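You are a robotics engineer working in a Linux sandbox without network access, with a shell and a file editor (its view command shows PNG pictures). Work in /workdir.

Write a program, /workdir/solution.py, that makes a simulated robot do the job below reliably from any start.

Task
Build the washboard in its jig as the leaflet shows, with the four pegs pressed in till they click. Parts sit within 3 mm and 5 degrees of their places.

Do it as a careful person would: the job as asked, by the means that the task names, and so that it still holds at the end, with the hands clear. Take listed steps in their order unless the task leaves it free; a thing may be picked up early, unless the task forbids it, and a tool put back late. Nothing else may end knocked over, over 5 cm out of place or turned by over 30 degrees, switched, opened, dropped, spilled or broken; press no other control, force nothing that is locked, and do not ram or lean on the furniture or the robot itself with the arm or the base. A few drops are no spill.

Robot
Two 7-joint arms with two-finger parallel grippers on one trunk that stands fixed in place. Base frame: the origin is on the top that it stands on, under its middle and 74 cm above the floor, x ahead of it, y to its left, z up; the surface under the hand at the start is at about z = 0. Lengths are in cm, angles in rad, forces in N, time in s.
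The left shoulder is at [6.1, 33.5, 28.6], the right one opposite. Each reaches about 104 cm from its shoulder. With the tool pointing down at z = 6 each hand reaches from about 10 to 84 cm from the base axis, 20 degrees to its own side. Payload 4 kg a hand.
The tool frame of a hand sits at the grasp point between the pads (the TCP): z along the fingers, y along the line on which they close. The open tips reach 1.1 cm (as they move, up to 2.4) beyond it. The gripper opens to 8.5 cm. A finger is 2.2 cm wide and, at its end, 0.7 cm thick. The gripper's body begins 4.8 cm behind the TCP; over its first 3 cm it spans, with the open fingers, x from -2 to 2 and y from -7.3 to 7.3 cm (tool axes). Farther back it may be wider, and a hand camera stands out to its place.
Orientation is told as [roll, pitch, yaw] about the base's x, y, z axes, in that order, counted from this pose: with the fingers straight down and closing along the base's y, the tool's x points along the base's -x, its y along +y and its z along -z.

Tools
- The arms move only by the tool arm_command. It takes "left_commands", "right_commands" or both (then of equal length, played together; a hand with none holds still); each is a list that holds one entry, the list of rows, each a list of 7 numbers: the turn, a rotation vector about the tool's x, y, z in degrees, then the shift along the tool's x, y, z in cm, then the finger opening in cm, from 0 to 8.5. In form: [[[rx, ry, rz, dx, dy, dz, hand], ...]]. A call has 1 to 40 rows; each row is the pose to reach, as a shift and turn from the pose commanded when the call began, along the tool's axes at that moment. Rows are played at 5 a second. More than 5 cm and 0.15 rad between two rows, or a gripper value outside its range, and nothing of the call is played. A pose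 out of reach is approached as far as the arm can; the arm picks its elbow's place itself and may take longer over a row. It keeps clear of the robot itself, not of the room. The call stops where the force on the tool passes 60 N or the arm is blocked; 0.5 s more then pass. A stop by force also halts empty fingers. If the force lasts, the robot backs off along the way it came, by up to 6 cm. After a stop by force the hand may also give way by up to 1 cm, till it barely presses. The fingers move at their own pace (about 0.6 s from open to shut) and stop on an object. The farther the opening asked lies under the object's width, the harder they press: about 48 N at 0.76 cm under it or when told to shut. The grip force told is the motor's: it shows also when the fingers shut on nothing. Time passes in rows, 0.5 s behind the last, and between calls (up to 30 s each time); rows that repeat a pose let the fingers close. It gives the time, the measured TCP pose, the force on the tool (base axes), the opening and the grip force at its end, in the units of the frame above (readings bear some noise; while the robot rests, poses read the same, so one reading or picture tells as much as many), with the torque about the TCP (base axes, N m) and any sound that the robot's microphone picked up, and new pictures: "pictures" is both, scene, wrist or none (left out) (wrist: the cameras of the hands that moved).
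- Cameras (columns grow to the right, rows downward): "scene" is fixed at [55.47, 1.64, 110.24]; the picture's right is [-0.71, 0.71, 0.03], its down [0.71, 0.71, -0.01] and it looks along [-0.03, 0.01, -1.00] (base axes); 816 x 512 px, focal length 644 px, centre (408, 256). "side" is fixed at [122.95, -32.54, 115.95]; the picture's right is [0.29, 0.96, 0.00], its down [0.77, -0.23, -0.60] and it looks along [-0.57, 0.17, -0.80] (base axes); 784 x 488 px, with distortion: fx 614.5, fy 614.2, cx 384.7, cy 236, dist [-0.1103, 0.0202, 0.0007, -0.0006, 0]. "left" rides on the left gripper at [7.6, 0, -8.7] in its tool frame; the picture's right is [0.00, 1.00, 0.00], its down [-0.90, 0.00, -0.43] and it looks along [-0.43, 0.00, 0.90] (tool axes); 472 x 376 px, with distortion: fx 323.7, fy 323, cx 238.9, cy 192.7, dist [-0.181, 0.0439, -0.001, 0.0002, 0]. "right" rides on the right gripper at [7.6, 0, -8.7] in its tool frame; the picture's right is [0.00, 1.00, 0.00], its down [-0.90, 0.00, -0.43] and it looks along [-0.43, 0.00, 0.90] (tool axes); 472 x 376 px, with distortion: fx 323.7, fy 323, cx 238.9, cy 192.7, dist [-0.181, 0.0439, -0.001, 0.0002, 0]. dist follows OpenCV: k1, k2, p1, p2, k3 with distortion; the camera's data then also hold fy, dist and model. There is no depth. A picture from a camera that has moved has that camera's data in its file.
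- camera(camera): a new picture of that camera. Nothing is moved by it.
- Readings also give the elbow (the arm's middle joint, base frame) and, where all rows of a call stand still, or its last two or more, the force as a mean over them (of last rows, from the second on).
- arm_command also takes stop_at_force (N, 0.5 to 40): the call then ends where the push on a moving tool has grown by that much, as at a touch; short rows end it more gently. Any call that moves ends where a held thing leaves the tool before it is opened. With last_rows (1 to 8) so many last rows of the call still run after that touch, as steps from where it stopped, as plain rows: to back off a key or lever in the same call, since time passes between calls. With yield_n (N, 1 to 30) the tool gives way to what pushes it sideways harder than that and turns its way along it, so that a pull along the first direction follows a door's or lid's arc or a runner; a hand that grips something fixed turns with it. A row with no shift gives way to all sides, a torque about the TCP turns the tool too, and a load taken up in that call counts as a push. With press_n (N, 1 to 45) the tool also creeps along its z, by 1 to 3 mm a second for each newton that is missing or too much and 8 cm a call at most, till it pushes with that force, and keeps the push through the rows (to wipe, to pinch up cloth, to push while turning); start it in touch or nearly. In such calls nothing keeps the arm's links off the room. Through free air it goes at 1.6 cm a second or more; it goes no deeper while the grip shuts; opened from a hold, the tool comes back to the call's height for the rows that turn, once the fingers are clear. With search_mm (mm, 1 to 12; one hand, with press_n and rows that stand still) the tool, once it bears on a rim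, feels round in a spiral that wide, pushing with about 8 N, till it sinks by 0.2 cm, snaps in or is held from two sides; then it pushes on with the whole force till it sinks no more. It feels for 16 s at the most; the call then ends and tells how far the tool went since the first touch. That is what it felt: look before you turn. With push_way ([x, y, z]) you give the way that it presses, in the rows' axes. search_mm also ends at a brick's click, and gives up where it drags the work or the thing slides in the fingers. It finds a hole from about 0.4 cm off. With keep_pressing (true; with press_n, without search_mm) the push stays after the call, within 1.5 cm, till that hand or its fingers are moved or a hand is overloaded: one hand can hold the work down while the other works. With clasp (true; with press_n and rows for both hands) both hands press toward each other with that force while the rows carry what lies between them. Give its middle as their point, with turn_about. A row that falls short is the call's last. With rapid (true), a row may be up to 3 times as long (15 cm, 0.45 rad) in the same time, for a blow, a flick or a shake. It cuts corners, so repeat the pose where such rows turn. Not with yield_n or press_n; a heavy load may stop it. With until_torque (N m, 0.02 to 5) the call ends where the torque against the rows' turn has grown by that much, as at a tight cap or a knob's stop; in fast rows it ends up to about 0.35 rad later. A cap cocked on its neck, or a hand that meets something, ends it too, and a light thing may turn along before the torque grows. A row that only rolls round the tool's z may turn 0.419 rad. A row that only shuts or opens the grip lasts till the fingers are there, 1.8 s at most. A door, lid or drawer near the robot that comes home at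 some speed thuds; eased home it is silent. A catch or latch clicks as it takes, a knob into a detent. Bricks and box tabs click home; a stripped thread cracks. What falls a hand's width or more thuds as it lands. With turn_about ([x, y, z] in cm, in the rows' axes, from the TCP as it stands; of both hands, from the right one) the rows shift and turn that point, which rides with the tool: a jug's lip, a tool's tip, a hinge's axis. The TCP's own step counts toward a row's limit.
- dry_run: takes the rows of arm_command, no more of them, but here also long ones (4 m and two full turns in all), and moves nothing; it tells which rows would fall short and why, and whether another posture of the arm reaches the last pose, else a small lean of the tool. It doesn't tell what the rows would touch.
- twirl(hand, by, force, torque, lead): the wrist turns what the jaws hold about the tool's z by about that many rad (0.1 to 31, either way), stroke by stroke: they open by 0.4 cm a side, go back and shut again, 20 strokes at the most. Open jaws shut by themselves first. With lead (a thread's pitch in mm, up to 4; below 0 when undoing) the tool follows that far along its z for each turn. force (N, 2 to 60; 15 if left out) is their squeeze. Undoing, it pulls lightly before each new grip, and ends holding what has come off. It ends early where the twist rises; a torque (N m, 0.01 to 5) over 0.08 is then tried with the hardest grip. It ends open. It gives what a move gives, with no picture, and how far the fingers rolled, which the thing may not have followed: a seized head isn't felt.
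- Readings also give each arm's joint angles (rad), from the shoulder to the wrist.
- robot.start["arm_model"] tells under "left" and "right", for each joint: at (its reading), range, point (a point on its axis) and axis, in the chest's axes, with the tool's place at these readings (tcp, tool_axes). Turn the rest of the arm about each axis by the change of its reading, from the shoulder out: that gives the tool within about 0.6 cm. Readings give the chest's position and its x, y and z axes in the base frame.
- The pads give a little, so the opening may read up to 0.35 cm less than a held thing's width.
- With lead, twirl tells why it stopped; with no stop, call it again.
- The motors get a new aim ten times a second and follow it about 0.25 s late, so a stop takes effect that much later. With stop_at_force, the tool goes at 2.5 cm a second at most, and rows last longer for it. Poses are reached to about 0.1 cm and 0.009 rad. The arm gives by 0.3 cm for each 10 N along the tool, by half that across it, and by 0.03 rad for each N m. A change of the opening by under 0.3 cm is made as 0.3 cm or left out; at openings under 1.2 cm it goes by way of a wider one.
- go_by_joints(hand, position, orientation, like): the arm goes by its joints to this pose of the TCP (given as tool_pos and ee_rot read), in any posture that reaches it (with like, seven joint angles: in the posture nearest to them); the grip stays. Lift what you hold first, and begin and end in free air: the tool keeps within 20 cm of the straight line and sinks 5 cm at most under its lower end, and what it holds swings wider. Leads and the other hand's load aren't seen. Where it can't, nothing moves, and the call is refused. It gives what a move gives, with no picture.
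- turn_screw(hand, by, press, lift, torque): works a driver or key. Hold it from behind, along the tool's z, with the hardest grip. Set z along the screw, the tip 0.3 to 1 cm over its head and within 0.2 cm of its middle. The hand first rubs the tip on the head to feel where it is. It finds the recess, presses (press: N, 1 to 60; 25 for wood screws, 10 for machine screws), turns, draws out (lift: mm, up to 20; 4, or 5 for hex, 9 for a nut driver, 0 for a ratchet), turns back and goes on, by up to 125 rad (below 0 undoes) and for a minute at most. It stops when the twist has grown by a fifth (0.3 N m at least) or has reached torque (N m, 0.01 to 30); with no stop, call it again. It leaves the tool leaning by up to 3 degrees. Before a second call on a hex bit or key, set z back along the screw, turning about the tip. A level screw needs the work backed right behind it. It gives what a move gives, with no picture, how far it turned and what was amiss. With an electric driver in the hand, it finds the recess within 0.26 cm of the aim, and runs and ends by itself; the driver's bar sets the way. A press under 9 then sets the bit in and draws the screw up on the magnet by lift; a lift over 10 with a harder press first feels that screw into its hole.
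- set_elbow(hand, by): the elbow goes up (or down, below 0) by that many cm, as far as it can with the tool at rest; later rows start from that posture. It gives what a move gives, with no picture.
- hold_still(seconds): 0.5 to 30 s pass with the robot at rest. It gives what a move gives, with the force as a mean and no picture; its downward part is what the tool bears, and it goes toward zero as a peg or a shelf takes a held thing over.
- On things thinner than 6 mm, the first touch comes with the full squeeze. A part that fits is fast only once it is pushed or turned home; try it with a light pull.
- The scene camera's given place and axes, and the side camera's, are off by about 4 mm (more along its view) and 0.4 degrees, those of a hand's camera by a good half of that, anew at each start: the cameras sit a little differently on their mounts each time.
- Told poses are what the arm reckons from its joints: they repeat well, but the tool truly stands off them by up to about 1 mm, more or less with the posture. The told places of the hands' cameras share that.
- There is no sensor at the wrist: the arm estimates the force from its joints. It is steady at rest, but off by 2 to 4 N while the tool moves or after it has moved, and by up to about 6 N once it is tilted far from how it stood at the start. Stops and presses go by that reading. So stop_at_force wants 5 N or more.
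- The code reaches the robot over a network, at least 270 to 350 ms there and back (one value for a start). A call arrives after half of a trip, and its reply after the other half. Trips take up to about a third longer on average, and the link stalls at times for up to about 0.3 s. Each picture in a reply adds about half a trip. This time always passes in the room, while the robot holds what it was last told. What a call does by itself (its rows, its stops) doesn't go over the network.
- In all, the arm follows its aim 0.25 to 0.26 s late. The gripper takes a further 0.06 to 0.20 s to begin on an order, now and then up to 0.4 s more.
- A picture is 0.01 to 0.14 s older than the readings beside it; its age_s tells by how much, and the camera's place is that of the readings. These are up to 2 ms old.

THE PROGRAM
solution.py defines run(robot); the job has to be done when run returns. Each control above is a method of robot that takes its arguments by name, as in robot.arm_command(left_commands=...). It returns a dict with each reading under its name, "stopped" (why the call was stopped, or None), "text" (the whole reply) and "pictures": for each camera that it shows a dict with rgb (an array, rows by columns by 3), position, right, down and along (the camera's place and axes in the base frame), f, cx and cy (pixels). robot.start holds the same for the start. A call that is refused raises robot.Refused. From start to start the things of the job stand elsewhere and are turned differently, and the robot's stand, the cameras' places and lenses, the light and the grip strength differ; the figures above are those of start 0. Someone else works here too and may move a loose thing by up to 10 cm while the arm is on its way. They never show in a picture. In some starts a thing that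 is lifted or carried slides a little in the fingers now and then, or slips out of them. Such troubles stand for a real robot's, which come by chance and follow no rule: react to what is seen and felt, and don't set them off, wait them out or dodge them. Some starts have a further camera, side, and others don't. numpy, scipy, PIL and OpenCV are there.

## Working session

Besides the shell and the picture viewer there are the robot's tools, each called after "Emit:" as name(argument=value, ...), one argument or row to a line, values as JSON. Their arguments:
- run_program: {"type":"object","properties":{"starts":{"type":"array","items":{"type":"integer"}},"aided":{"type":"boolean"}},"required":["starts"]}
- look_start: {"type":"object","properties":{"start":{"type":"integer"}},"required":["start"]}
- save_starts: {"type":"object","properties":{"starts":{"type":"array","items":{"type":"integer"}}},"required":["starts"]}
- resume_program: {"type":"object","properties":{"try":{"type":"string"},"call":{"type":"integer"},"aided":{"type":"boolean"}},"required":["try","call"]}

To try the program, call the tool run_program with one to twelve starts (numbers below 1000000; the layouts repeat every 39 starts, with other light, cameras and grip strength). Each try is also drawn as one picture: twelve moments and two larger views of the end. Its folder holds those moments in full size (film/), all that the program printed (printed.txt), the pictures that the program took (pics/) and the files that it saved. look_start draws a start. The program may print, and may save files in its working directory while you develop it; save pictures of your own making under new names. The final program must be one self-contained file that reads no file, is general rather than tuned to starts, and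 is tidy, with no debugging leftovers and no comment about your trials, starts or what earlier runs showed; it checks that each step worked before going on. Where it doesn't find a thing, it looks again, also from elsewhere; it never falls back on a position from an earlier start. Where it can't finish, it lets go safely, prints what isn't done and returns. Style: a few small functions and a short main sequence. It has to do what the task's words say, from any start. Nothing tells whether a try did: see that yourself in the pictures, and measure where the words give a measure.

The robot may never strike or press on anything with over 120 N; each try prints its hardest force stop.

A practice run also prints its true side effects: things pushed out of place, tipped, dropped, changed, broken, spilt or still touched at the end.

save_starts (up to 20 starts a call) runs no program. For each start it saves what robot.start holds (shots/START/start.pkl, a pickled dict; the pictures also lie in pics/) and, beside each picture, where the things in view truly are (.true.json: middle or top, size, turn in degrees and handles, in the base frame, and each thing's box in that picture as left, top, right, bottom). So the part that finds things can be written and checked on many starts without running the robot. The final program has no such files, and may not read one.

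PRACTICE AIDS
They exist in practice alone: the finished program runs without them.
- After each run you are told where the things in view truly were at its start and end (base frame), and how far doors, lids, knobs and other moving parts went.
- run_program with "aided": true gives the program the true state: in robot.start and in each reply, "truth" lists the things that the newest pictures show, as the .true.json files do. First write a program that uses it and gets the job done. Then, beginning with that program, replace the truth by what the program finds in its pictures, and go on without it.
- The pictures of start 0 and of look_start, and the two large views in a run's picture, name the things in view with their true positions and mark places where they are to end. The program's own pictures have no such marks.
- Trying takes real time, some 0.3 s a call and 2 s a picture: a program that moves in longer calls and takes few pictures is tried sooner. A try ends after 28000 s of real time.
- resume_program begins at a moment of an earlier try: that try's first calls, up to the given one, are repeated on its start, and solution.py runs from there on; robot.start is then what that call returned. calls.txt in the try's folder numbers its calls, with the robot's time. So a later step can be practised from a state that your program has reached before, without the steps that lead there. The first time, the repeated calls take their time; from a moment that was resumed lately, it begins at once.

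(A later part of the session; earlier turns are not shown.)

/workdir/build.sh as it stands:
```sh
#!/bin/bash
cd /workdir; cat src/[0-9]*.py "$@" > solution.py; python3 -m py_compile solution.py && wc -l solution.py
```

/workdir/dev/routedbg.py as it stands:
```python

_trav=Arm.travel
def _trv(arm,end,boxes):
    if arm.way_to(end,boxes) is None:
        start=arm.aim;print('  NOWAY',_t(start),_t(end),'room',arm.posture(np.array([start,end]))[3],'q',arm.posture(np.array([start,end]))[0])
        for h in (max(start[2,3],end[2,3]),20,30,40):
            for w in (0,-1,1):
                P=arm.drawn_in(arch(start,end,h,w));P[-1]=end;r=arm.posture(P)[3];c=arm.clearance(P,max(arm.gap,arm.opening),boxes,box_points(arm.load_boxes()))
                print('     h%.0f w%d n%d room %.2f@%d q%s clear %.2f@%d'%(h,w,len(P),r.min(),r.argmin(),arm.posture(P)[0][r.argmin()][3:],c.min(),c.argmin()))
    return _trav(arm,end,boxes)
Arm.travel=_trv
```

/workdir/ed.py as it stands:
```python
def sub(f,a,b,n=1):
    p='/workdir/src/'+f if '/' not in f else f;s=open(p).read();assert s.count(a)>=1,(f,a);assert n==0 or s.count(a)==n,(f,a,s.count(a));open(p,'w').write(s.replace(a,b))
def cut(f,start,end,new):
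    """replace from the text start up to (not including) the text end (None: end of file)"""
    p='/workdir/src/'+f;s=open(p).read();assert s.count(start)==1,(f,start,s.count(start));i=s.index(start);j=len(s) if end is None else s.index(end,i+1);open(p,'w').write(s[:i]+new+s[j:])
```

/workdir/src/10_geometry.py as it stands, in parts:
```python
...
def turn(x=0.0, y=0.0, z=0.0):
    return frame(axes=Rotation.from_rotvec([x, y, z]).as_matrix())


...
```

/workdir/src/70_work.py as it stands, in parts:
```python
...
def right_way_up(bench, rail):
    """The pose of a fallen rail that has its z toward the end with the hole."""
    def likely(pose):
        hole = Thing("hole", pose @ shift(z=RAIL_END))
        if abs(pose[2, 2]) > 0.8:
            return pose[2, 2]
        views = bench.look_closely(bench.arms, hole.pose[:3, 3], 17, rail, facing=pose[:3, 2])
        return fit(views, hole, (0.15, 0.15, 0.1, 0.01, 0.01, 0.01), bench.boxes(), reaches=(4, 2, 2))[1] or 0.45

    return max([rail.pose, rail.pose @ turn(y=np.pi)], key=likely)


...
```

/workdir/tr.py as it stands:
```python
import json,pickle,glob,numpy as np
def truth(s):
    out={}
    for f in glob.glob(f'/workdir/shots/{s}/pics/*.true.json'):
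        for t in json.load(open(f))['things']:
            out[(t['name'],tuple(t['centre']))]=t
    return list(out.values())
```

```bash
cd /workdir && grep -n "fit#6[0-9] \|PICK\|did not\|slipped\|out of reach" runs/031_start114/log.txt | cut -c1-260 | head -60; OMP_NUM_THREADS=1 python3 showfit.py 2 0 031/114:63 031/114:65
```

```text
14:  t38 set_elbow left q3=-0.11 [53.0, 8.86, 37.93] [22.4, 25.6, 66.59] None left hand out of reach, approached as far as the arm can: row 1
25:  t67 set_elbow right q3=-0.14 [53.0, -8.92, 38.02] [22.61, -25.99, 66.6] None right hand out of reach, approached as far as the arm can: row 1
27:  t71 set_elbow right q3=-0.32 [46.05, -8.0, 38.0] [21.5, -27.7, 67.29] None right hand out of reach, approached as far as the arm can: row 1
52:  t104 set_elbow left q3=0.01 [51.21, 11.96, 39.93] [23.09, 25.51, 66.29] None left hand out of reach, approached as far as the arm can: row 1
56:    PICK leg left slant 0 w4.4 [66.46 4.51 1.83 | 0.4 0.5 84.9] [66.48 4.51 3.49 | lean -0.0 0.6 yaw 84.9]
93:  t164 set_elbow left q3=0.37 [42.06, 20.39, 40.04] [11.8, 29.4, 70.1] None left hand out of reach, approached as far as the arm can: row 1
95:  t168 set_elbow left q3=0.56 [42.05, 32.85, 40.12] [10.71, 31.21, 70.4] None left hand out of reach, approached as far as the arm can: row 1
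97:  t170 set_elbow left q3=0.61 [42.06, 35.97, 40.1] [10.91, 31.39, 70.28] None left hand out of reach, approached as far as the arm can: row 1
101:    PICK rail right slant 0 w3.6 [58.91 -34.44 9.40 | 0.0 0.1 92.0] [58.92 -34.44 14.53 | lean -0.0 0.1 yaw 92.0]
135:    PICK rail right slant 0 w3.6 [52.52 -34.69 9.41 | 0.0 0.1 92.1] [52.53 -34.68 14.54 | lean -0.0 0.1 yaw 92.1]
171:    PICK rail right slant 0 w3.6 [46.12 -34.93 9.41 | 0.0 0.2 92.2] [46.13 -34.92 14.54 | lean -0.1 0.1 yaw 92.2]
184:  t299 set_elbow right q3=-0.31 [42.02, -5.94, 21.47] [22.4, -26.09, 66.71] None right hand out of reach, approached as far as the arm can: row 1
211:  t333 set_elbow right q3=0.43 [43.98, -33.77, 23.6] [16.3, -30.21, 69.3] None right hand out of reach, approached as far as the arm can: row 1
213:  t335 set_elbow right q3=0.46 [43.72, -34.93, 23.58] [16.3, -30.29, 69.31] None right hand out of reach, approached as far as the arm can: row 1
216:    PICK rail right slant 0 w3.6 [39.73 -35.16 9.40 | 0.0 0.1 92.2] [39.74 -35.16 14.53 | lean -0.0 0.1 yaw 92.2]
229:the rail slipped out of the hand
236:  t375 set_elbow right q3=0.34 [41.96, -35.96, 40.1] [10.71, -32.57, 70.41] None right hand out of reach, approached as far as the arm can: row 1
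241:  t382 set_elbow left q3=0.46 [55.55, 31.45, 40.03] [16.4, 29.62, 69.19] None left hand out of reach, approached as far as the arm can: row 1
243:  t386 set_elbow left q3=0.31 [66.02, 27.95, 36.04] [21.39, 28.71, 67.51] None left hand out of reach, approached as far as the arm can: row 1
251:  t407 set_elbow left q3=0.35 [42.04, 36.0, 40.01] [10.9, 32.5, 70.4] None left hand out of reach, approached as far as the arm can: row 1
258:  t426 set_elbow right q3=-0.30 [46.06, -8.06, 37.95] [21.48, -27.51, 67.3] None right hand out of reach, approached as far as the arm can: row 1
295:    fit#60 hole PLAIN views [87, 88, 89] sup 0.00 -> [25.78 7.98 5.56 | 55.5 -58.9 -75.6] delta [0.00 0.00 -0.00 | 0.0 -0.0 0.0]
297:    PICK rail left slant 60 w3.6 [33.84 7.79 3.23 | 80.0 81.0 58.7] [37.28 7.75 3.53 | lean -0.9 46.1 yaw 178.4]
300:  t514 set_elbow left q3=-0.24 [37.23, 7.8, 10.51] [39.8, 22.8, 51.49] None left hand out of reach, approached as far as the arm can: row 1
301:    fit#61 rail  views [90] sup 0.81 -> [33.96 7.85 3.23 | 80.2 80.8 58.6] delta [0.12 0.06 0.00 | -0.0 0.0 -0.3]
304:    fit#62 rail INHAND  views [91] sup 0.85 -> [33.92 7.90 3.22 | 80.3 81.4 58.6] delta [0.02 -0.00 -0.05 | -0.0 -0.3 0.2]
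306:    fit#63 rail INHAND  views [92] sup 0.20 -> [33.91 7.91 7.19 | 80.2 81.3 58.7] delta [-0.00 -0.00 0.01 | 0.0 0.1 -0.0]
308:    fit#64 rail INHAND  views [93] sup 0.21 -> [33.94 7.91 9.19 | 80.2 81.3 58.7] delta [-0.01 0.00 0.00 | 0.1 0.1 -0.0]
310:    fit#65 rail INHAND  views [94] sup 0.18 -> [33.94 7.93 11.17 | 80.2 81.3 58.6] delta [-0.02 0.00 0.00 | 0.1 0.0 -0.0]
314:the rail did not come up with the hand
316:  t542 l n12 [37.35 7.75 33.16 | lean -0.9 46.1 yaw 178.3] err[-11.89 9.09 2.71|9.0 -23.3 47.5] F[0.5, 1.8, 1.3] T[-0.04, 0.13, 0.11] gap 3.60/0 q3=-0.8 q7=-0.9  left hand out of reach, approached as far as the arm can: row 1 (row 1: joint 6 at its end (1 
318:the left arm was stopped on its way: out of reach
319:  t544 l n5 [37.12 7.99 33.72 | lean -0.8 45.6 yaw 178.1] err[8.78 0.47 5.73|-0.1 0.6 0.1] F[-0.3, 0.7, 0.5] T[-0.07, 0.0, -0.06] gap 3.60/0 q3=-0.8 q7=-0.9  left hand out of reach, approached as far as the arm can: row 1 (row 1: joint 6 at its end (1 is a
329:  t565 set_elbow left q3=-0.13 [52.99, 8.88, 37.99] [22.58, 25.91, 66.59] None left hand out of reach, approached as far as the arm can: row 1
331:  t569 set_elbow left q3=-0.32 [46.0, 8.03, 37.9] [21.4, 27.69, 67.4] None left hand out of reach, approached as far as the arm can: row 1
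341:  t595 set_elbow right q3=-0.31 [53.01, -8.92, 37.96] [23.59, -27.41, 66.4] None right hand out of reach, approached as far as the arm can: row 1
343:  t600 set_elbow right q3=-0.16 [45.97, -8.02, 37.98] [20.5, -26.41, 67.5] None right hand out of reach, approached as far as the arm can: row 1
346:    fit#66 jig  views [95, 96, 97, 98, 99, 100, 101, 102, 103, 104] sup 0.72 -> [45.96 -2.97 0.01 | -0.0 0.0 90.0] delta [0.00 -0.01 0.00 | -0.0 -0.0 -0.0]
347:    fit#67 leg  views [95, 96, 97, 98, 99, 100, 101, 102, 103, 104] sup 0.84 -> [46.01 -2.95 2.01 | -0.0 0.0 90.0] delta [-0.07 -0.13 -0.00 | -0.0 -0.0 -0.1]
348:    fit#68 leg  views [95, 96, 97, 98, 99, 100, 101, 102, 103, 104] sup 0.87 -> [57.41 -3.30 1.86 | -0.2 -0.3 89.4] delta [-0.00 0.01 -0.05 | 0.2 -0.0 0.0]
349:    fit#69 jig  views [95, 96, 97, 98, 99, 100, 101, 102, 103, 104] sup 0.73 -> [45.96 -2.97 0.01 | -0.0 0.0 90.0] delta [-0.00 -0.00 0.00 | -0.0 -0.0 -0.0]
373:  t635 set_elbow right q3=-0.30 [27.05, 14.65, 22.18] [19.5, -14.02, 63.6] None right hand out of reach, approached as far as the arm can: row 1
378:    PICK rail right slant 75 w3.6 [33.75 7.91 3.16 | 54.6 -59.0 -74.8] [31.40 8.04 5.30 | lean -3.0 1.5 yaw 179.5]
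398:  t681 set_elbow right q3=0.35 [68.62, -17.73, 21.35] [37.51, -22.0, 54.31] None right hand out of reach, approached as far as the arm can: row 1
403:    PICK rail right slant 0 w3.6 [63.60 -15.21 9.26 | 0.1 0.0 179.2] [63.61 -15.21 14.39 | lean -0.0 0.1 yaw 179.2]
415:  t710 set_elbow right q3=-0.19 [49.84, 7.54, 21.6] [29.59, -15.5, 58.68] None right hand out of reach, approached as far as the arm can: row 1
441:  t744 set_elbow right q3=0.39 [42.52, -32.54, 39.91] [11.11, -31.8, 70.31] None right hand out of reach, approached as far as the arm can: row 1
443:  t747 set_elbow right q3=0.45 [41.9, -35.98, 39.89] [10.72, -32.21, 70.41] None right hand out of reach, approached as far as the arm can: row 1
450:    PICK head board left slant 0 w1.8 [52.23 29.07 7.29 | 1.5 1.5 90.4] [52.41 29.07 12.72 | lean 0.0 1.9 yaw 90.4]
493:    PICK ribbed panel left slant 0 w1.8 [44.02 29.10 7.31 | 0.0 0.0 90.1] [44.03 29.10 12.74 | lean 0.0 0.0 yaw 90.1]
538:    PICK leg left slant 0 w4.4 [57.50 -3.30 1.83 | -0.9 -0.8 89.5] [57.46 -3.30 3.48 | lean -0.1 -1.1 yaw 89.5]
587:  t990 set_elbow left q3=0.30 [42.0, 35.92, 40.09] [10.6, 32.72, 70.38] None left hand out of reach, approached as far as the arm can: row 1
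593:  t1007 set_elbow left q3=-0.37 [46.03, 8.06, 38.02] [21.89, 28.1, 67.18] None left hand out of reach, approached as far as the arm can: row 1
600:  t1024 set_elbow right q3=0.31 [55.47, -31.49, 39.96] [16.31, -30.9, 69.3] None right hand out of reach, approached as far as the arm can: row 1
637:    PICK peg right slant 0 w3.1 [39.38 -28.41 2.20 | 0.0 0.0 36.2] [39.38 -28.41 4.70 | lean 0.0 0.0 yaw -53.8]
650:the peg slipped out of the hand
654:  t1111 set_elbow right q3=0.31 [41.91, -34.31, 40.0] [10.49, -32.49, 70.41] None right hand out of reach, approached as far as the arm can: row 1
656:  t1113 set_elbow right q3=0.34 [41.95, -35.99, 39.99] [10.7, -32.6, 70.4] None right hand out of reach, approached as far as the arm can: row 1
664:  t1129 set_elbow left q3=-0.36 [52.93, 8.91, 38.04] [23.8, 27.8, 66.4] None left hand out of reach, approached as far as the arm can: row 1
666:  t1133 set_elbow left q3=-0.29 [45.99, 8.01, 38.04] [21.29, 27.48, 67.41] None left hand out of reach, approached as far as the arm can: row 1
```

View /workdir/v/a.png

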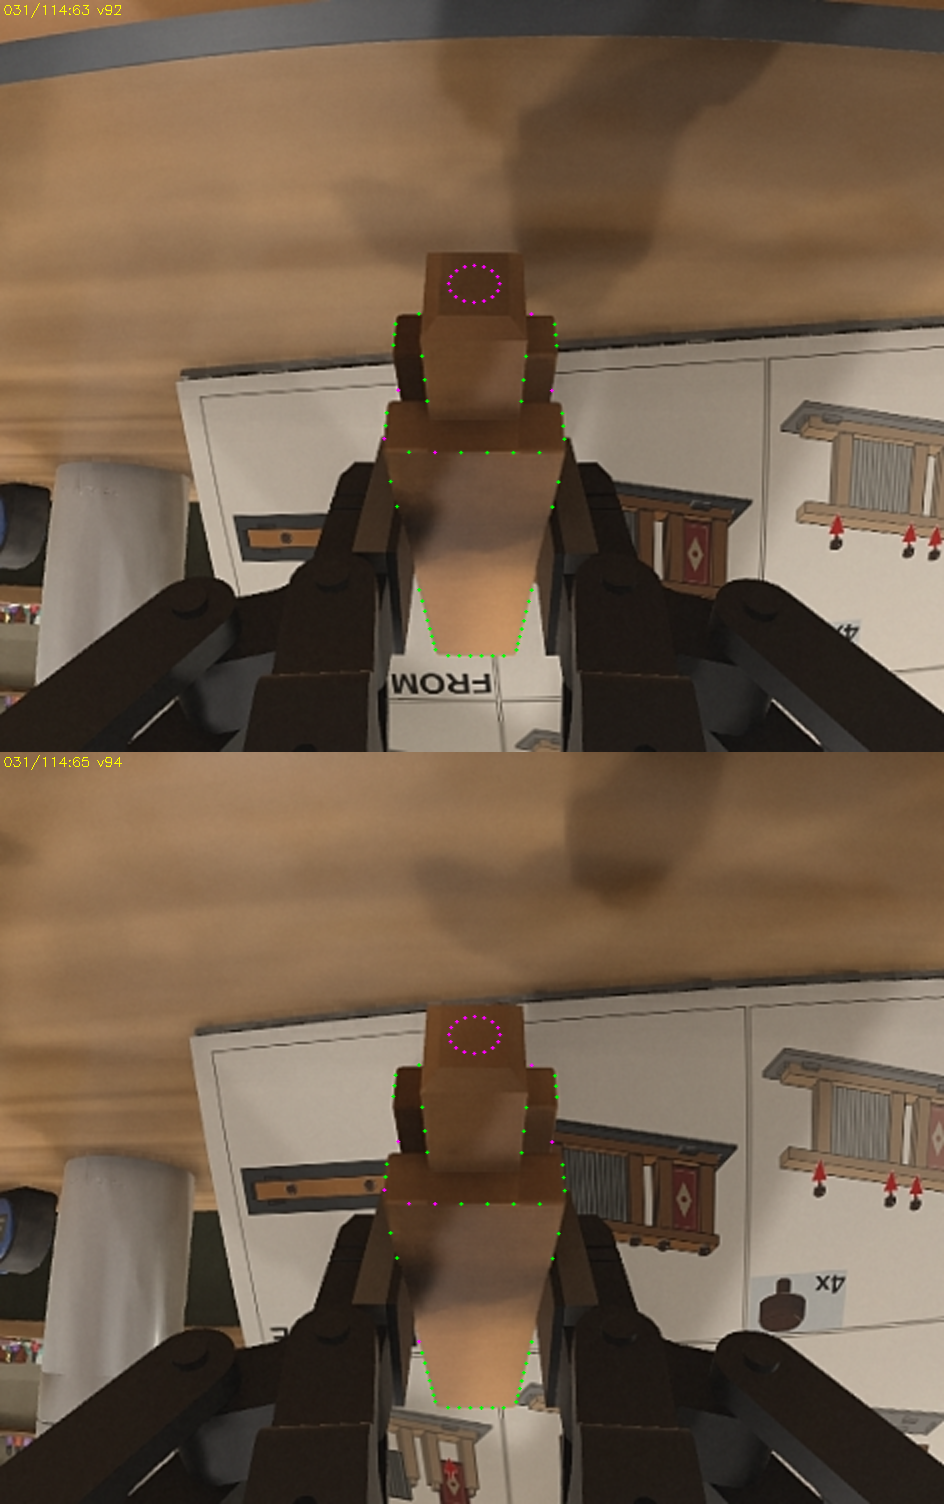

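```bash
cd /workdir && sed -n 275,298p runs/031_start114/log.txt | cut -c1-220; sed -n 350,380p runs/031_start114/log.txt | grep -v "^  t" | cut -c1-220; OMP_NUM_THREADS=1 python3 showfit.py 1 0 031/114:59 031/114:60
```

```text
  t438 r n7 [42.04 -36.05 40.03 | lean 0.1 0.0 yaw 90.0] err[0.05 -0.04 -0.03|-0.0 -0.1 -0.1] F[-3.1, 0.7, 0.8] T[-0.05, -0.33, 0.05] gap 8.51/0 q3=0.2 q7=-1.5  
  t441 l n12 [36.98 19.87 32.85 | lean 0.1 0.1 yaw -89.9] err[0.03 -0.05 -0.02|0.1 0.1 -0.1] F[0.3, 0.8, 0.7] T[-0.23, 0.09, 0.02] gap 8.51/0 q3=0.1 q7=-2.0  
  t444 l n6 [42.02 19.88 32.86 | lean 0.1 0.1 yaw -89.9] err[0.04 -0.01 -0.03|0.1 0.1 -0.1] F[-0.3, -0.1, 0.1] T[0.0, 0.12, -0.13] gap 8.51/0 q3=0.1 q7=-1.9  
  t446 l n6 [47.07 19.82 32.85 | lean 0.1 0.1 yaw -89.9] err[-0.02 0.04 -0.02|0.1 0.1 -0.1] F[-1.1, 1.4, -1.4] T[-0.2, -0.09, -0.05] gap 8.51/0 q3=0.2 q7=-1.8  
  FOUND rail fallen [33.84 7.76 3.17 | 80.1 81.3 58.3] axis [ 0.96 -0.02 -0.28] score/odds [(2.63, 2.63)]
  mount [-0.02  0.29  0.13 -0.79  3.88 -3.  ]
  mount [-0.08  0.08  0.22 -1.84  4.06 -1.24]
== checkpoint 254 ['rail']
#### put_in rail
  t481 l n18 [30.62 12.27 15.23 | lean -0.2 -0.1 yaw -120.1] err[-0.01 -0.03 0.01|-0.2 -0.1 0.1] F[2.3, 1.4, 0.8] T[-0.32, 0.53, 0.01] gap 8.51/0 q3=-0.0 q7=-1.7  
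  t484 l n6 [35.04 9.77 15.20 | lean -0.2 -0.1 yaw -120.1] err[0.03 0.05 0.04|-0.2 -0.1 0.1] F[0.0, 1.9, 0.0] T[-0.42, 0.13, -0.04] gap 8.51/0 q3=-0.0 q7=-1.7  
  t486 l n5 [39.31 7.25 15.21 | lean 0.1 0.1 yaw -120.1] err[-0.01 0.01 0.03|0.1 0.1 0.1] F[-0.9, 0.9, 0.6] T[-0.15, 0.1, 0.01] gap 8.51/0 q3=0.0 q7=-1.7  
    fit#58 rail BEST views [81, 82, 83] sup 0.83 -> [33.84 7.79 3.23 | 80.0 81.0 58.7] delta [0.03 0.06 -0.01 | -0.3 0.1 0.3]
  t491 l n14 [41.41 13.07 7.14 | lean -11.1 19.9 yaw -150.2] err[-0.04 0.03 0.01|0.3 0.1 0.1] F[-0.3, 1.3, 0.6] T[-0.17, 0.05, 0.08] gap 8.51/0 q3=-0.2 q7=-0.7  
  t494 l n5 [43.95 8.78 7.14 | lean -11.1 19.9 yaw -150.2] err[0.01 0.02 -0.01|0.3 0.1 0.1] F[-0.3, 2.2, 1.1] T[-0.36, -0.04, 0.05] gap 8.51/0 q3=-0.2 q7=-0.8  
  t496 l n5 [46.40 4.46 7.21 | lean -11.7 19.9 yaw -149.8] err[-0.05 -0.02 -0.06|-0.1 -0.2 -0.2] F[-0.2, 2.4, 1.5] T[-0.43, -0.04, 0.14] gap 8.51/0 q3=-0.2 q7=-0.9  
    fit#59 hole PLAIN views [84, 85, 86] sup 0.00 -> [41.91 7.60 0.90 | 80.0 81.0 58.7] delta [-0.00 0.00 0.00 | -0.0 -0.0 -0.0]
  t501 l n15 [27.63 13.06 16.67 | lean -0.1 -0.1 yaw 179.9] err[-0.02 -0.07 0.06|-0.1 0.1 0.1] F[2.0, 0.5, -0.6] T[-0.11, 0.53, -0.13] gap 8.51/0 q3=-0.3 q7=-0.8  
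  t503 l n6 [27.67 7.99 16.69 | lean -0.1 -0.1 yaw -180.0] err[0.02 0.00 0.04|-0.1 0.1 -0.0] F[0.4, 2.9, -0.5] T[-0.4, 0.16, -0.04] gap 8.51/0 q3=-0.3 q7=-1.0  
  t505 l n5 [27.71 3.00 16.71 | lean -0.1 -0.1 yaw 179.9] err[0.06 -0.01 0.02|-0.1 0.1 0.1] F[0.7, 0.7, -1.1] T[0.01, 0.23, 0.08] gap 8.51/0 q3=-0.3 q7=-1.1  
    fit#60 hole PLAIN views [87, 88, 89] sup 0.00 -> [25.78 7.98 5.56 | 55.5 -58.9 -75.6] delta [0.00 0.00 -0.00 | 0.0 -0.0 0.0]
    WAYUP axis [ 0.96 -0.02 -0.28]
    PICK rail left slant 60 w3.6 [33.84 7.79 3.23 | 80.0 81.0 58.7] [37.28 7.75 3.53 | lean -0.9 46.1 yaw 178.4]
  t509 l n3 [27.71 3.02 16.72 | lean -0.1 -0.1 yaw -180.0] err[0.03 -0.02 -0.00|-0.1 0.1 -0.1] F[0.7, 0.7, -1.1] T[0.01, 0.23, 0.08] gap 3.64/0 q3=-0.3 q7=-1.1  
    fit#70 head board  views [95, 96, 97, 98, 99, 100, 101, 102, 103, 104] sup 0.91 -> [52.23 29.08 7.30 | 1.5 1.5 90.2] delta [0.01 0.02 -0.00 | 0.1 -0.0 -0.0]
    fit#71 leaflet  views [95, 96, 97, 98, 99, 100, 101, 102, 103, 104] sup 0.62 -> [19.66 -3.17 -0.00 | -0.0 0.0 96.3] delta [0.02 -0.00 -0.00 | 0.0 0.0 0.0]
    fit#72 rail  views [95, 96, 97, 98, 99, 100, 101, 102, 103, 104] sup 0.69 -> [46.09 -18.06 9.51 | -0.0 0.0 90.4] delta [-0.00 -0.10 0.00 | -0.0 0.0 0.2]
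    fit#73 rail  views [95, 96, 97, 98, 99, 100, 101, 102, 103, 104] sup 0.65 -> [46.00 -5.94 9.51 | -0.0 0.0 89.7] delta [-0.01 -0.12 0.00 | 0.0 0.0 0.0]
    fit#74 rail  views [95, 96, 97, 98, 99, 100, 101, 102, 103, 104] sup 0.58 -> [46.06 -10.84 9.51 | -0.0 0.0 90.2] delta [-0.01 -0.09 0.00 | -0.0 -0.0 -0.3]
    fit#75 ribbed panel  views [95, 96, 97, 98, 99, 100, 101, 102, 103, 104] sup 0.85 -> [43.98 29.05 7.30 | -0.1 -0.0 90.0] delta [0.01 0.01 0.00 | -0.1 0.0 -0.2]
    fit#76 rail tray  views [95, 96, 97, 98, 99, 100, 101, 102, 103, 104] sup 0.56 -> [49.16 -31.64 0.00 | 0.0 -0.0 92.1] delta [0.02 0.00 -0.00 | 0.0 0.0 -0.2]
    fit#77 panel tray  views [95, 96, 97, 98, 99, 100, 101, 102, 103, 104] sup 0.67 -> [47.97 29.02 -0.01 | -0.0 0.0 -0.0] delta [-0.01 -0.01 -0.00 | -0.0 -0.0 -0.0]
    fit#78 leg tray  views [95, 96, 97, 98, 99, 100, 101, 102, 103, 104] sup 0.74 -> [60.70 -3.35 0.00 | -0.0 -0.0 -90.6] delta [0.00 -0.00 -0.00 | -0.0 -0.0 -0.0]
    fit#79 rail  views [95, 96, 97, 98, 99, 100, 101, 102, 103, 104] sup 0.76 -> [33.79 7.82 3.14 | 79.7 81.7 58.0] delta [0.03 -0.06 -0.12 | 0.0 -0.2 -0.8]
  mount [-0.02  0.29  0.13 -0.79  3.88 -3.  ]
  mount [-0.08  0.08  0.22 -1.84  4.06 -1.24]
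== checkpoint 327 ['rail']
#### put_in rail
    fit#80 rail BEST views [105, 106, 107] sup 0.80 -> [33.75 7.91 3.16 | 79.4 81.9 57.9] delta [0.08 0.01 -0.04 | -0.0 0.0 -0.3]
    fit#81 hole PLAIN views [108, 109, 110] sup 0.12 -> [41.79 7.69 0.87 | 79.4 81.9 57.9] delta [-0.04 0.09 -0.04 | 0.0 0.0 0.0]
    fit#82 hole PLAIN views [111, 112, 113] sup 0.00 -> [25.70 8.09 5.54 | 54.6 -59.0 -74.8] delta [0.00 -0.00 0.00 | -0.0 0.0 -0.0]
    WAYUP axis [-0.96  0.02  0.28]
    PICK rail right slant 75 w3.6 [33.75 7.91 3.16 | 54.6 -59.0 -74.8] [31.40 8.04 5.30 | lean -3.0 1.5 yaw 179.5]
```

View /workdir/v/a.png

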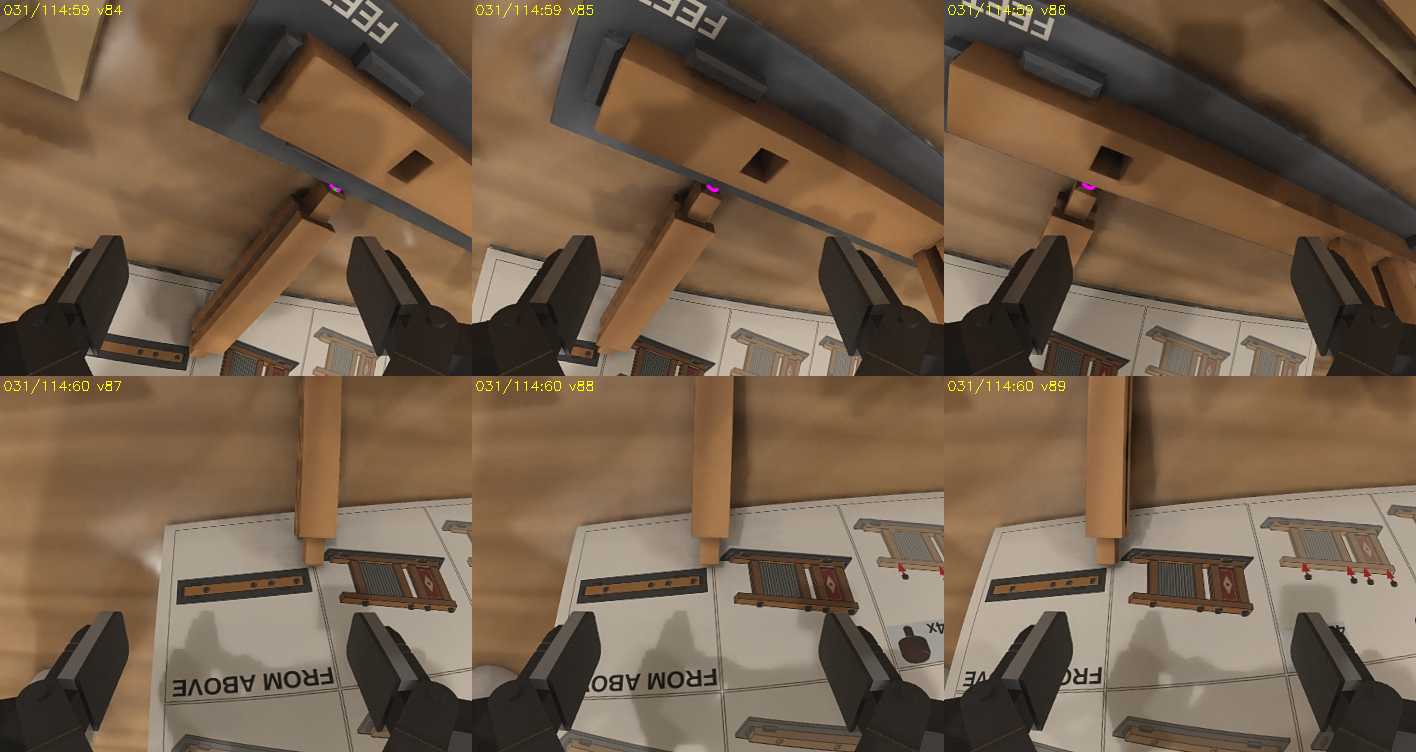

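```bash
cd /workdir && python3 - <<'E'
from ed import *
sub('70_work.py','''    """The pose of a fallen rail that has its z toward the end with the hole."""''','''    """The pose of a fallen rail that has its z toward the end with the hole; if both are hidden, each gets its turn."""''')
sub('70_work.py','max([rail.pose, rail.pose @ turn(y=np.pi)], key=likely)','max([rail.pose @ turn(y=np.pi), rail.pose], key=likely)')
E
grep -n "peg" runs/031_start130/log.txt | grep -v "hole" | cut -c1-230 | head -90
```

```text
458:  FOUND peg fallen [53.59 -24.06 0.20 | 0.0 0.0 0.0] axis [0. 0. 1.] score/odds [(3.09, 3.09)]
459:  FOUND peg fallen [39.93 -29.39 2.30 | 0.0 0.0 0.0] axis [0. 0. 1.] score/odds [(3.04, 3.04)]
460:  FOUND peg fallen [59.26 -27.06 1.10 | 0.0 0.0 0.0] axis [0. 0. 1.] score/odds [(2.99, 2.99)]
461:  FOUND peg fallen [46.26 -25.39 0.20 | 0.0 0.0 0.0] axis [0. 0. 1.] score/odds [(2.86, 2.86)]
465:#### start_peg peg
469:    fit#97 peg AT [ 53.59 -24.06   0.8 ] axis [ 0.  0. -1.] views [138, 139, 140] sup 0.58 -> [53.59 -24.18 1.10 | -98.2 150.8 0.0] delta [-0.01 -0.12 0.30 | -98.2 150.8 0.0]
470:    PICK peg left slant 120 w3.1 [53.59 -24.18 1.10 | -98.2 150.8 0.0] [54.16 -22.88 2.28 | lean -54.9 24.3 yaw 66.1]
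486:    fit#98 peg  views [141] sup 0.42 -> [53.39 -24.20 1.10 | 98.4 -150.7 -0.0] delta [-0.20 -0.02 0.00 | -0.0 0.0 0.1]
489:    fit#99 peg INHAND  views [142] sup 0.65 -> [53.46 -24.30 1.04 | -98.2 150.7 -0.2] delta [0.01 -0.01 -0.09 | -0.0 -0.1 -0.0]
491:    fit#100 peg INHAND  views [143] sup 0.69 -> [53.40 -24.29 5.06 | -98.2 150.6 0.0] delta [0.01 0.00 -0.01 | 0.0 -0.2 0.0]
492:    SETDOWN peg [61.85 -3.55 2.10 | 67.4 70.5 -67.4]
499:    fit#101 peg INHAND  views [144] sup 0.91 -> [61.96 -3.54 5.61 | 67.3 70.4 -67.4] delta [-0.01 -0.00 0.04 | 0.0 -0.2 -0.0]
509:    fit#102 peg AT [61.88 -4.13  2.12] axis [ 0.03 -1.   -0.  ] views [145, 146, 147] sup 0.79 -> [61.41 -3.51 1.74 | 68.1 70.0 -68.1] delta [-0.47 0.62 -0.38 | 68.1 70.0 -68.1]
510:    PICK peg right slant 90 w3.1 [61.41 -3.51 1.74 | 68.1 70.0 -68.1] [61.43 -4.31 3.34 | lean 0.0 0.0 yaw 91.6]
518:    fit#103 peg  views [148] sup 0.00 -> [61.41 -3.51 1.74 | 68.1 70.0 -68.1] delta [0.00 -0.00 -0.00 | 0.0 0.0 0.0]
519:the peg has moved
561:  FOUND peg fallen [39.93 -29.39 2.30 | 0.0 0.0 0.0] axis [0. 0. 1.] score/odds [(3.08, 3.08)]
562:  FOUND peg fallen [59.07 -27.18 1.10 | 0.0 0.0 0.0] axis [0. 0. 1.] score/odds [(2.9, 2.9)]
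563:  FOUND peg fallen [61.41 -13.85 1.10 | 0.0 0.0 0.0] axis [0. 0. 1.] score/odds [(2.85, 2.85)]
564:  FOUND peg fallen [46.26 -25.39 0.20 | 0.0 0.0 0.0] axis [0. 0. 1.] score/odds [(2.77, 2.77)]
568:#### start_peg peg
572:    fit#116 peg AT [ 39.93 -29.39   2.9 ] axis [ 0. -0.  1.] views [162, 163, 164] sup 0.91 -> [39.96 -29.47 2.20 | 0.0 0.0 -0.2] delta [0.04 -0.08 -0.70 | 0.0 0.0 -0.2]
573:    PICK peg right slant 0 w3.1 [39.96 -29.47 2.20 | 0.0 0.0 -0.2] [39.96 -29.47 4.70 | lean 0.0 0.0 yaw 59.8]
580:    fit#117 peg  views [165] sup 1.00 -> [39.87 -29.40 2.20 | 0.0 0.0 -0.2] delta [-0.09 0.07 0.00 | -0.0 0.0 -0.0]
583:    fit#118 peg INHAND  views [166] sup 0.97 -> [39.86 -29.48 2.34 | -0.1 0.0 -0.3] delta [-0.00 -0.00 0.16 | -0.0 0.0 0.0]
585:    fit#119 peg INHAND  views [167] sup 0.98 -> [39.86 -29.50 6.29 | -0.2 0.1 -0.3] delta [0.01 0.00 -0.00 | 0.0 0.1 -0.0]
591:    fit#121 peg INHAND  views [170] sup 0.98 -> [48.14 -15.10 22.05 | -0.3 0.0 90.1] delta [0.00 -0.00 -0.01 | 0.0 0.1 0.0]
593:    fit#122 peg INHAND  views [171] sup 0.98 -> [46.17 -18.50 21.60 | -0.4 0.0 90.1] delta [0.00 -0.00 -0.00 | -0.0 0.1 0.0]
597:    fit#123 peg INHAND  views [172] sup 0.70 -> [46.25 -18.48 18.67 | -0.1 -0.3 89.6] delta [-0.00 -0.00 0.00 | 0.0 0.0 0.0]
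598:    LOWER peg to 0.00 True heights [0.09]
601:== checkpoint 562 ['peg']
602:#### press peg
615:== checkpoint 573 ['peg']
616:#### start_peg peg
621:    fit#124 peg AT [ 59.07 -27.18   1.7 ] axis [0.9  0.43 0.  ] views [173, 174, 175] sup 0.79 -> [58.97 -27.41 1.74 | -19.8 88.4 19.8] delta [-0.10 -0.23 0.04 | -19.8 88.4 19.8]
622:    PICK peg right slant 90 w3.5 [58.97 -27.41 1.74 | -19.8 88.4 19.8] [59.09 -26.72 3.33 | lean 0.0 -0.0 yaw -99.8]
625:    fit#125 peg  views [176] sup 0.59 -> [58.99 -27.37 1.74 | -19.9 88.4 19.9] delta [0.02 0.04 0.00 | 0.0 -0.0 0.1]
628:    fit#126 peg INHAND  views [177] sup 0.23 -> [59.06 -27.45 1.84 | -19.7 88.4 19.7] delta [0.00 -0.00 0.10 | -0.0 -0.1 0.0]
630:    fit#127 peg INHAND  views [178] sup 0.26 -> [59.04 -27.40 5.84 | -19.8 88.4 19.8] delta [0.01 -0.01 0.14 | 0.0 -0.1 -0.0]
632:    fit#128 peg INHAND  views [179] sup 0.32 -> [59.02 -27.40 7.81 | -19.7 88.4 19.8] delta [0.01 -0.02 0.14 | 0.0 0.0 -0.0]
634:    fit#129 peg INHAND  views [180] sup 0.27 -> [59.04 -27.44 9.85 | -19.7 88.4 19.8] delta [0.01 -0.01 0.12 | 0.0 -0.0 -0.0]
638:the peg did not come up with the hand
643:== checkpoint 600 ['peg']
682:  FOUND peg fallen [59.07 -27.18 1.10 | 0.0 0.0 0.0] axis [0. 0. 1.] score/odds [(3.0, 3.0)]
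683:  FOUND peg fallen [46.26 -25.39 0.20 | 0.0 0.0 0.0] axis [0. 0. 1.] score/odds [(2.78, 2.78)]
684:  FOUND peg fallen [61.41 -13.85 1.10 | 0.0 0.0 0.0] axis [0. 0. 1.] score/odds [(2.76, 2.76)]
687:== checkpoint 638 ['peg']
688:#### start_peg peg
693:    fit#142 peg AT [ 59.07 -27.18   1.7 ] axis [ 0.69  0.73 -0.  ] views [194, 195, 196] sup 0.60 -> [58.86 -27.31 1.74 | -36.5 84.5 36.5] delta [-0.21 -0.13 0.04 | -36.5 84.5 36.5]
694:    PICK peg right slant 90 w3.5 [58.86 -27.31 1.74 | -36.5 84.5 36.5] [58.79 -26.97 3.33 | lean -0.0 0.0 yaw 101.7]
697:    fit#143 peg  views [197] sup 0.77 -> [58.83 -27.30 1.74 | -36.4 84.5 36.4] delta [-0.03 0.01 0.00 | -0.0 0.0 -0.1]
700:    fit#144 peg INHAND  views [198] sup 0.58 -> [58.78 -27.39 1.95 | -37.0 84.6 36.2] delta [0.02 0.06 0.23 | -0.0 0.3 -0.1]
702:    fit#145 peg INHAND  views [199] sup 0.74 -> [58.73 -27.30 5.86 | -39.2 85.4 33.6] delta [0.06 -0.01 -0.08 | 0.1 3.0 -0.3]
703:    SETDOWN peg [61.85 -3.53 1.75 | 67.4 70.5 -67.4]
711:    fit#146 peg INHAND  views [200] sup 0.73 -> [61.88 -3.55 5.24 | 67.3 70.6 -67.7] delta [0.00 -0.00 -0.01 | 0.0 0.1 -0.0]
719:    fit#147 peg AT [61.92 -4.12  1.89] axis [-0.05 -1.   -0.  ] views [201, 202, 203] sup 0.83 -> [62.28 -3.62 1.72 | 71.6 67.8 -71.6] delta [0.36 0.51 -0.17 | 71.6 67.8 -71.6]
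720:    PICK peg right slant 75 w3.1 [62.28 -3.62 1.72 | 71.6 67.8 -71.6] [62.21 -4.93 3.61 | lean 15.0 -0.8 yaw 86.9]
730:    fit#148 peg  views [204] sup 1.00 -> [62.19 -3.62 1.72 | 71.6 67.8 -71.6] delta [-0.09 -0.01 0.00 | 0.0 -0.0 -0.0]
733:    fit#149 peg INHAND  views [205] sup 0.91 -> [62.15 -3.72 1.80 | 71.5 67.8 -71.6] delta [0.00 -0.01 0.12 | -0.0 -0.0 -0.0]
735:    fit#150 peg INHAND  views [206] sup 1.00 -> [62.19 -3.70 5.77 | 71.5 67.7 -71.7] delta [-0.01 -0.00 0.00 | -0.0 -0.0 -0.0]
737:the peg slipped out of the hand
741:== checkpoint 690 ['peg']
780:  FOUND peg fallen [46.24 -25.40 0.20 | 0.0 0.0 0.0] axis [0. 0. 1.] score/odds [(2.93, 2.93)]
781:  FOUND peg fallen [50.93 -18.39 0.20 | 0.0 0.0 0.0] axis [0. 0. 1.] score/odds [(2.79, 2.79)]
782:  FOUND peg fallen [63.59 -56.39 0.20 | 0.0 0.0 0.0] axis [0. 0. 1.] score/odds [(2.51, 2.51)]
785:== checkpoint 728 ['peg']
786:#### start_peg peg
790:    fit#163 peg AT [ 46.24 -25.4    0.8 ] axis [ 0.89 -0.46 -0.  ] views [220, 221, 222] sup 0.67 -> [46.04 -25.08 0.94 | 21.3 88.2 -21.3] delta [-0.20 0.32 0.14 | 21.3 88.2 -21.3]
791:    PICK peg right slant 90 w3.5 [46.04 -25.08 0.94 | 21.3 88.2 -21.3] [45.89 -25.36 2.88 | lean 26.7 -13.7 yaw -117.2]
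795:    fit#164 peg  views [223] sup 0.74 -> [45.98 -25.15 0.94 | 21.3 88.2 -21.3] delta [-0.06 -0.07 -0.00 | 0.0 0.0 0.0]
798:    fit#165 peg INHAND  views [224] sup 0.20 -> [46.14 -25.23 0.86 | 21.6 87.9 -21.1] delta [-0.02 0.02 -0.07 | 0.0 0.2 -0.0]
800:    fit#166 peg INHAND  views [225] sup 0.90 -> [46.12 -25.21 5.03 | 21.7 87.9 -21.1] delta [-0.04 0.01 0.12 | 0.0 0.3 -0.0]
801:    SETDOWN peg [61.85 -3.55 1.75 | 50.0 91.3 -88.9]
805:    fit#167 peg INHAND  views [226] sup 0.92 -> [61.93 -3.71 5.32 | 50.1 91.3 -88.8] delta [-0.01 0.00 0.01 | 0.0 -0.0 -0.0]
813:    fit#168 peg AT [61.94 -4.18  1.88] axis [ 0.04 -1.   -0.  ] views [227, 228, 229] sup 0.83 -> [61.58 -3.72 1.72 | 67.7 70.3 -67.7] delta [-0.36 0.46 -0.16 | 67.7 70.3 -67.7]
814:    PICK peg right slant 75 w3.1 [61.58 -3.72 1.72 | 67.7 70.3 -67.7] [61.63 -5.03 3.61 | lean 15.0 0.6 yaw -87.9]
818:    fit#169 peg  views [230] sup 0.97 -> [61.62 -3.70 1.72 | 67.7 70.3 -67.7] delta [0.04 0.01 0.00 | 0.0 0.0 0.0]
821:    fit#170 peg INHAND  views [231] sup 0.93 -> [61.68 -3.67 1.78 | 68.0 70.8 -67.4] delta [-0.04 -0.00 0.08 | -0.0 0.6 0.0]
823:    fit#171 peg INHAND  views [232] sup 0.93 -> [61.67 -3.71 5.76 | 67.9 70.7 -67.5] delta [-0.01 -0.00 0.02 | -0.0 -0.2 0.0]
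828:    fit#173 peg INHAND  views [236] sup 0.95 -> [51.15 -10.67 22.45 | 58.1 58.3 -75.5] delta [-0.01 0.00 0.01 | -0.0 -0.1 0.0]
837:    LOWER peg to 0.00 True heights [-0.1]
840:== checkpoint 785 ['peg']
841:#### press peg
849:== checkpoint 791 ['peg']
850:#### start_peg peg
854:    fit#174 peg AT [ 50.93 -18.39   0.8 ] axis [-0.39  0.92 -0.  ] views [239, 240, 241] sup 0.58 -> [51.21 -18.66 0.94 | -85.7 57.0 85.7] delta [0.29 -0.27 0.14 | -85.7 57.0 85.7]
855:    PICK peg right slant 90 w3.5 [51.21 -18.66 0.94 | -85.7 57.0 85.7] [52.03 -18.54 2.83 | lean -5.8 13.8 yaw 167.7]
859:    fit#175 peg  views [242] sup 0.63 -> [51.19 -18.69 0.94 | -85.6 57.0 85.6] delta [-0.03 -0.03 0.00 | -0.0 -0.0 -0.1]
862:    fit#176 peg INHAND  views [243] sup 0.58 -> [51.18 -18.93 1.02 | -84.9 57.6 86.6] delta [0.01 0.10 0.06 | -0.0 -1.2 0.1]
864:    fit#177 peg INHAND  views [244] sup 0.84 -> [51.22 -18.94 4.97 | -84.8 57.6 86.7] delta [-0.00 0.00 -0.01 | -0.0 -0.1 -0.0]
```

```bash
cd /workdir && cat smoke.py | head -120; ./build.sh
```

```text
"""kinematic mock: planning and control flow on saved layouts, with perfect sight. usage: smoke.py [log] [drop=KIND] starts.."""
import sys,os,glob,pickle,time,traceback,io,contextlib
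os.environ['OMP_NUM_THREADS']='1'
import numpy as np
from multiprocessing import Pool
from tr import truth
LOG='log' in sys.argv
DROP=[a[5:].replace('_',' ') for a in sys.argv if a.startswith('drop=')]
src=''.join(open(f).read() for f in sorted(glob.glob('/workdir/src/[0-9]*.py')))
NAMES={'washboard jig':'jig','washboard leg':'leg','washboard rail':'rail','washboard leaflet':'leaflet','rail board':'rail tray','leg board':'leg tray','panel board':'panel tray'}
def job(s0):
    s=s0%39;rng=np.random.default_rng(s0)
    G={};exec(compile(src,'src','exec'),G);g=type('G',(),{k:staticmethod(v) if callable(v) and not isinstance(v,type) else v for k,v in G.items() if not k.startswith('__')})
    T=[]
    for t in truth(s):
        k=NAMES.get(t['name'],t['name']);c=list(t['centre'])
        if k not in g.SHAPES or k=='panel tray': continue
        if k in('jig','leaflet','rail tray','leg tray'): c[2]=0
        p=g.level(*c,np.radians(t['yaw']))
        if k=='peg' and t['tilt']>1: p=PEGS(s,t,g)
        if k=='leg' and t['tilt']>3: p=p@g.turn(x=np.radians(t['tilt']))
        T.append(G['Thing'](k,p,k=='peg'))
    K=lambda k:[t for t in T if t.kind==k]
    if not K('leaflet'): T.append(G['Thing']('leaflet',g.level(22,-20,0,2.36)))
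    if K('head board') and K('ribbed panel'): T.append(G['Thing']('panel tray',g.lined_up(K('ribbed panel')+K('head board'),np.array([-4.1,4.1]),-7.3)))
    B=[];notes=[];drops=list(DROP);due=[None];dragging=[0]
    def fall(part):
        b=B[0];jig=b.all('jig')[0]
        for _ in range(2000):
            xy=part.pose[:2,3]+rng.normal(0,7,2)
            lie={'rail':g.shift(z=1.19)@g.turn(y=np.pi/2)@g.turn(z=rng.integers(4)*np.pi/2),'leg':g.shift(z=1),'peg':g.shift(z=.95)@g.turn(y=np.pi/2)}.get(part.kind,g.shift(z=.3)@g.turn(x=np.pi/2))
            for z in (0,.8,1):
                p=g.level(*xy,z,rng.uniform(0,6.3))@lie;pts=g.apply(p,g.box_points(part.shape.boxes,.7))
                rel=g.apply(np.linalg.inv(jig.pose),p[:3,3]);on=z==0 or any(g.beyond(np.r_[xy,z-.05],*t.boxes()[0])<0 for t in b.things if t.kind in('jig',*g.TRAYS))
                if on and np.hypot(*xy)<78 and g.gaps(pts[None],0,b.boxes(part))[0]>-.02: return p
    class R:
        Refused=KeyError
        def __init__(r):
            r.start=pickle.load(open(f'/workdir/shots/{s}/start.pkl','rb'));r.t=0;r.n=0;r.arms={};r.state={k:v for k,v in r.start.items() if k not in('pictures',)}
            r.pose={h:g.frame(r.start[h+'_tool_pos'],g.Rotation.from_euler('xyz',r.start[h+'_ee_rot']).as_matrix())@g.DOWN for h in('left','right')}
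            r.cam={h:np.linalg.inv(r.pose[h])@g.View(r.start['pictures'][h]).told for h in r.pose};r.width=3.2
        def reply(r,text='',**more):
            r.n+=1
            for h,p in r.pose.items():
                r.state[h+'_tool_pos']=p[:3,3].copy();r.state[h+'_ee_rot']=g.Rotation.from_matrix((p@g.DOWN)[:3,:3]).as_euler('xyz');r.state[h+'_joint angles']=[0]*7
            r.state.update(time=r.t,stopped=None,text=text);return {**r.state,**more}
        def arm_command(r,**k):
            more={}
            for h,arm in zip(r.pose,B[0].arms):
                if h+'_commands' in k:
                    rows=np.array(k[h+'_commands'][0]);assert 1<=len(rows)<=40
                    P=[r.pose[h]]+[r.pose[h]@g.twist(np.r_[x[3:6],np.radians(x[:3])]) for x in rows]
                    for a,b in zip(P,P[1:]):
                        d=g.untwist(np.linalg.inv(a)@b);assert np.linalg.norm(d[:3])<5 and np.linalg.norm(d[3:])<.15,d
                    r.pose[h]=P[-1];r.t+=len(rows)/5+.9
                    if arm.load and due[0] is not None:
                        due[0]-=1
                        if due[0]<0:
                            due[0]=None;r.width=0;arm.load.pose=r.pose[h]@arm.hold;p=fall(arm.load);T.append(G['Thing'](arm.load.kind,p,True));notes.append('DROP(%.0f,%.0f,%.1f)'%tuple(p[:3,3]))
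                    r.state[h+'_finger_gap']=rows[-1,6] if rows[-1,6]>0 else r.width
                    if not arm.load and rows[-1,6]==0 and r.pose[h][2,3]<21.5 and r.pose[h][2,3]>19 and k.get('stop_at_force')==6: r.pose[h][2,3]=21.46;more=dict(stopped='force')
            if dragging[0] and k.get('stop_at_force'): r.pose[[h for h in r.pose if h+'_commands' in k][0]][2,3]+=1;more=dict(stopped='force')
            return r.reply('',**more,**(dict(heard='snap') if 'press_n' in k else {}))
        def hold_still(r,seconds): r.t+=seconds;return r.reply()
        def go_by_joints(r,hand,position,orientation,like):
            notes.append('J') if r.n>10 else 0
            r.pose[hand]=g.frame(position,g.Rotation.from_euler('xyz',orientation).as_matrix())@g.DOWN;return r.reply()
        def camera(r,camera):
            c=r.pose[camera]@r.cam[camera];p=dict(r.start['pictures'][camera]);p.update(rgb=p['rgb'][:8,:8],position=c[:3,3],right=c[:3,0],down=c[:3,1],along=c[:3,2]);r.t+=.6;r.n+=1
            return dict(pictures={camera:p})
    r=R()
    def guesses(bench,views,kind,anyhow):
        out=K(kind)
        for t in out: T.remove(t)
        return [(2,t,2) for t in out]
    _rc=G['recheck']
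    def recheck(bench,views):
        T.extend(bench.all('peg',False));_rc(bench,views)
    G['recheck']=recheck;G['guesses']=guesses;G['fit']=lambda views,thing,*a,**k:(thing.pose,.9 if views else 0);G['calibrate']=lambda *a:None;G['stands_out']=lambda *a:0
    G['peg_at']=lambda views,head,boxes:(min(B[0].all('peg'),key=lambda t:np.linalg.norm(g.head_of(t.pose)-head)).pose,.9)
    _fg=G['Bench'].forget
    def forget(self,t):
        _fg(self,t)
        if r.width: T.append(t)
    G['Bench'].forget=forget
    _bi=G['Bench'].__init__
    def binit(self,robot): _bi(self,robot);B.append(self)
    G['Bench'].__init__=binit
    _pick=G['pick']
    def pick(bench,c):
        r.width=c.openings[0];sl=np.degrees(np.arccos(np.clip(-c.grasp[2,2],-1,1)));notes.append(c.arm.hand[0]+c.part.kind[:2]+('%.0f'%sl if c.part.fallen else ''))
        if c.part.kind in drops and rng.random()<{'rail':.4,'peg':.4,'leg':.55}.get(c.part.kind,1): drops.remove(c.part.kind);due[0]=rng.integers(0,4)
        return _pick(bench,c)
    G['pick']=pick;G['ATTEMPTS']=2
    _dr=G['drag']
    def drag(b,p):
        P=p.pose;dragging[0]=1;ok=_dr(b,p);dragging[0]=0;notes.append('drag%.0f'%g.distance(P,p.pose) if ok else 'nodrag');return ok
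    G['drag']=drag
    _gr=G['grip']
    def grip(b,c):
        r.width=c.openings[0]
        if any(a.load for a in b.arms): notes.append('H%s%.0f'%(c.arm.hand[0],c.pose[2,3]))
        return _gr(b,c)
    G['grip']=grip
    _sd=G['set_down']
    def set_down(*a): notes.append('down');return _sd(*a)
    G['set_down']=set_down
    if LOG:
        os.makedirs('/tmp/smk',exist_ok=True);os.chdir('/tmp/smk');exec(open('/workdir/dev/log.py').read()+open('/workdir/dev/routedbg.py').read(),G)
    out=io.StringIO();t0=time.time()
    with contextlib.redirect_stdout(out):
        try: G['run'](r)
        except Exception: print(traceback.format_exc()[-900:])
    return '%d: t%.0f n%d cpu%.0f %s | %s'%(s0,r.t,r.n,time.time()-t0,' '.join(notes),out.getvalue().strip().replace('the washboard is built','OK').replace('\n',' ; ')[:900])
def PEGS(s,t,g):
    f='/workdir/pegtruth.pkl'
    if os.path.exists(f):
        for p in pickle.load(open(f,'rb')).get(s,[]):
            if np.linalg.norm(p[:3,3]-t['centre'])<.5: return p
    return g.level(*t['centre'],np.radians(t['yaw']))@g.turn(x=np.radians(t['tilt']))
1888 solution.py
```

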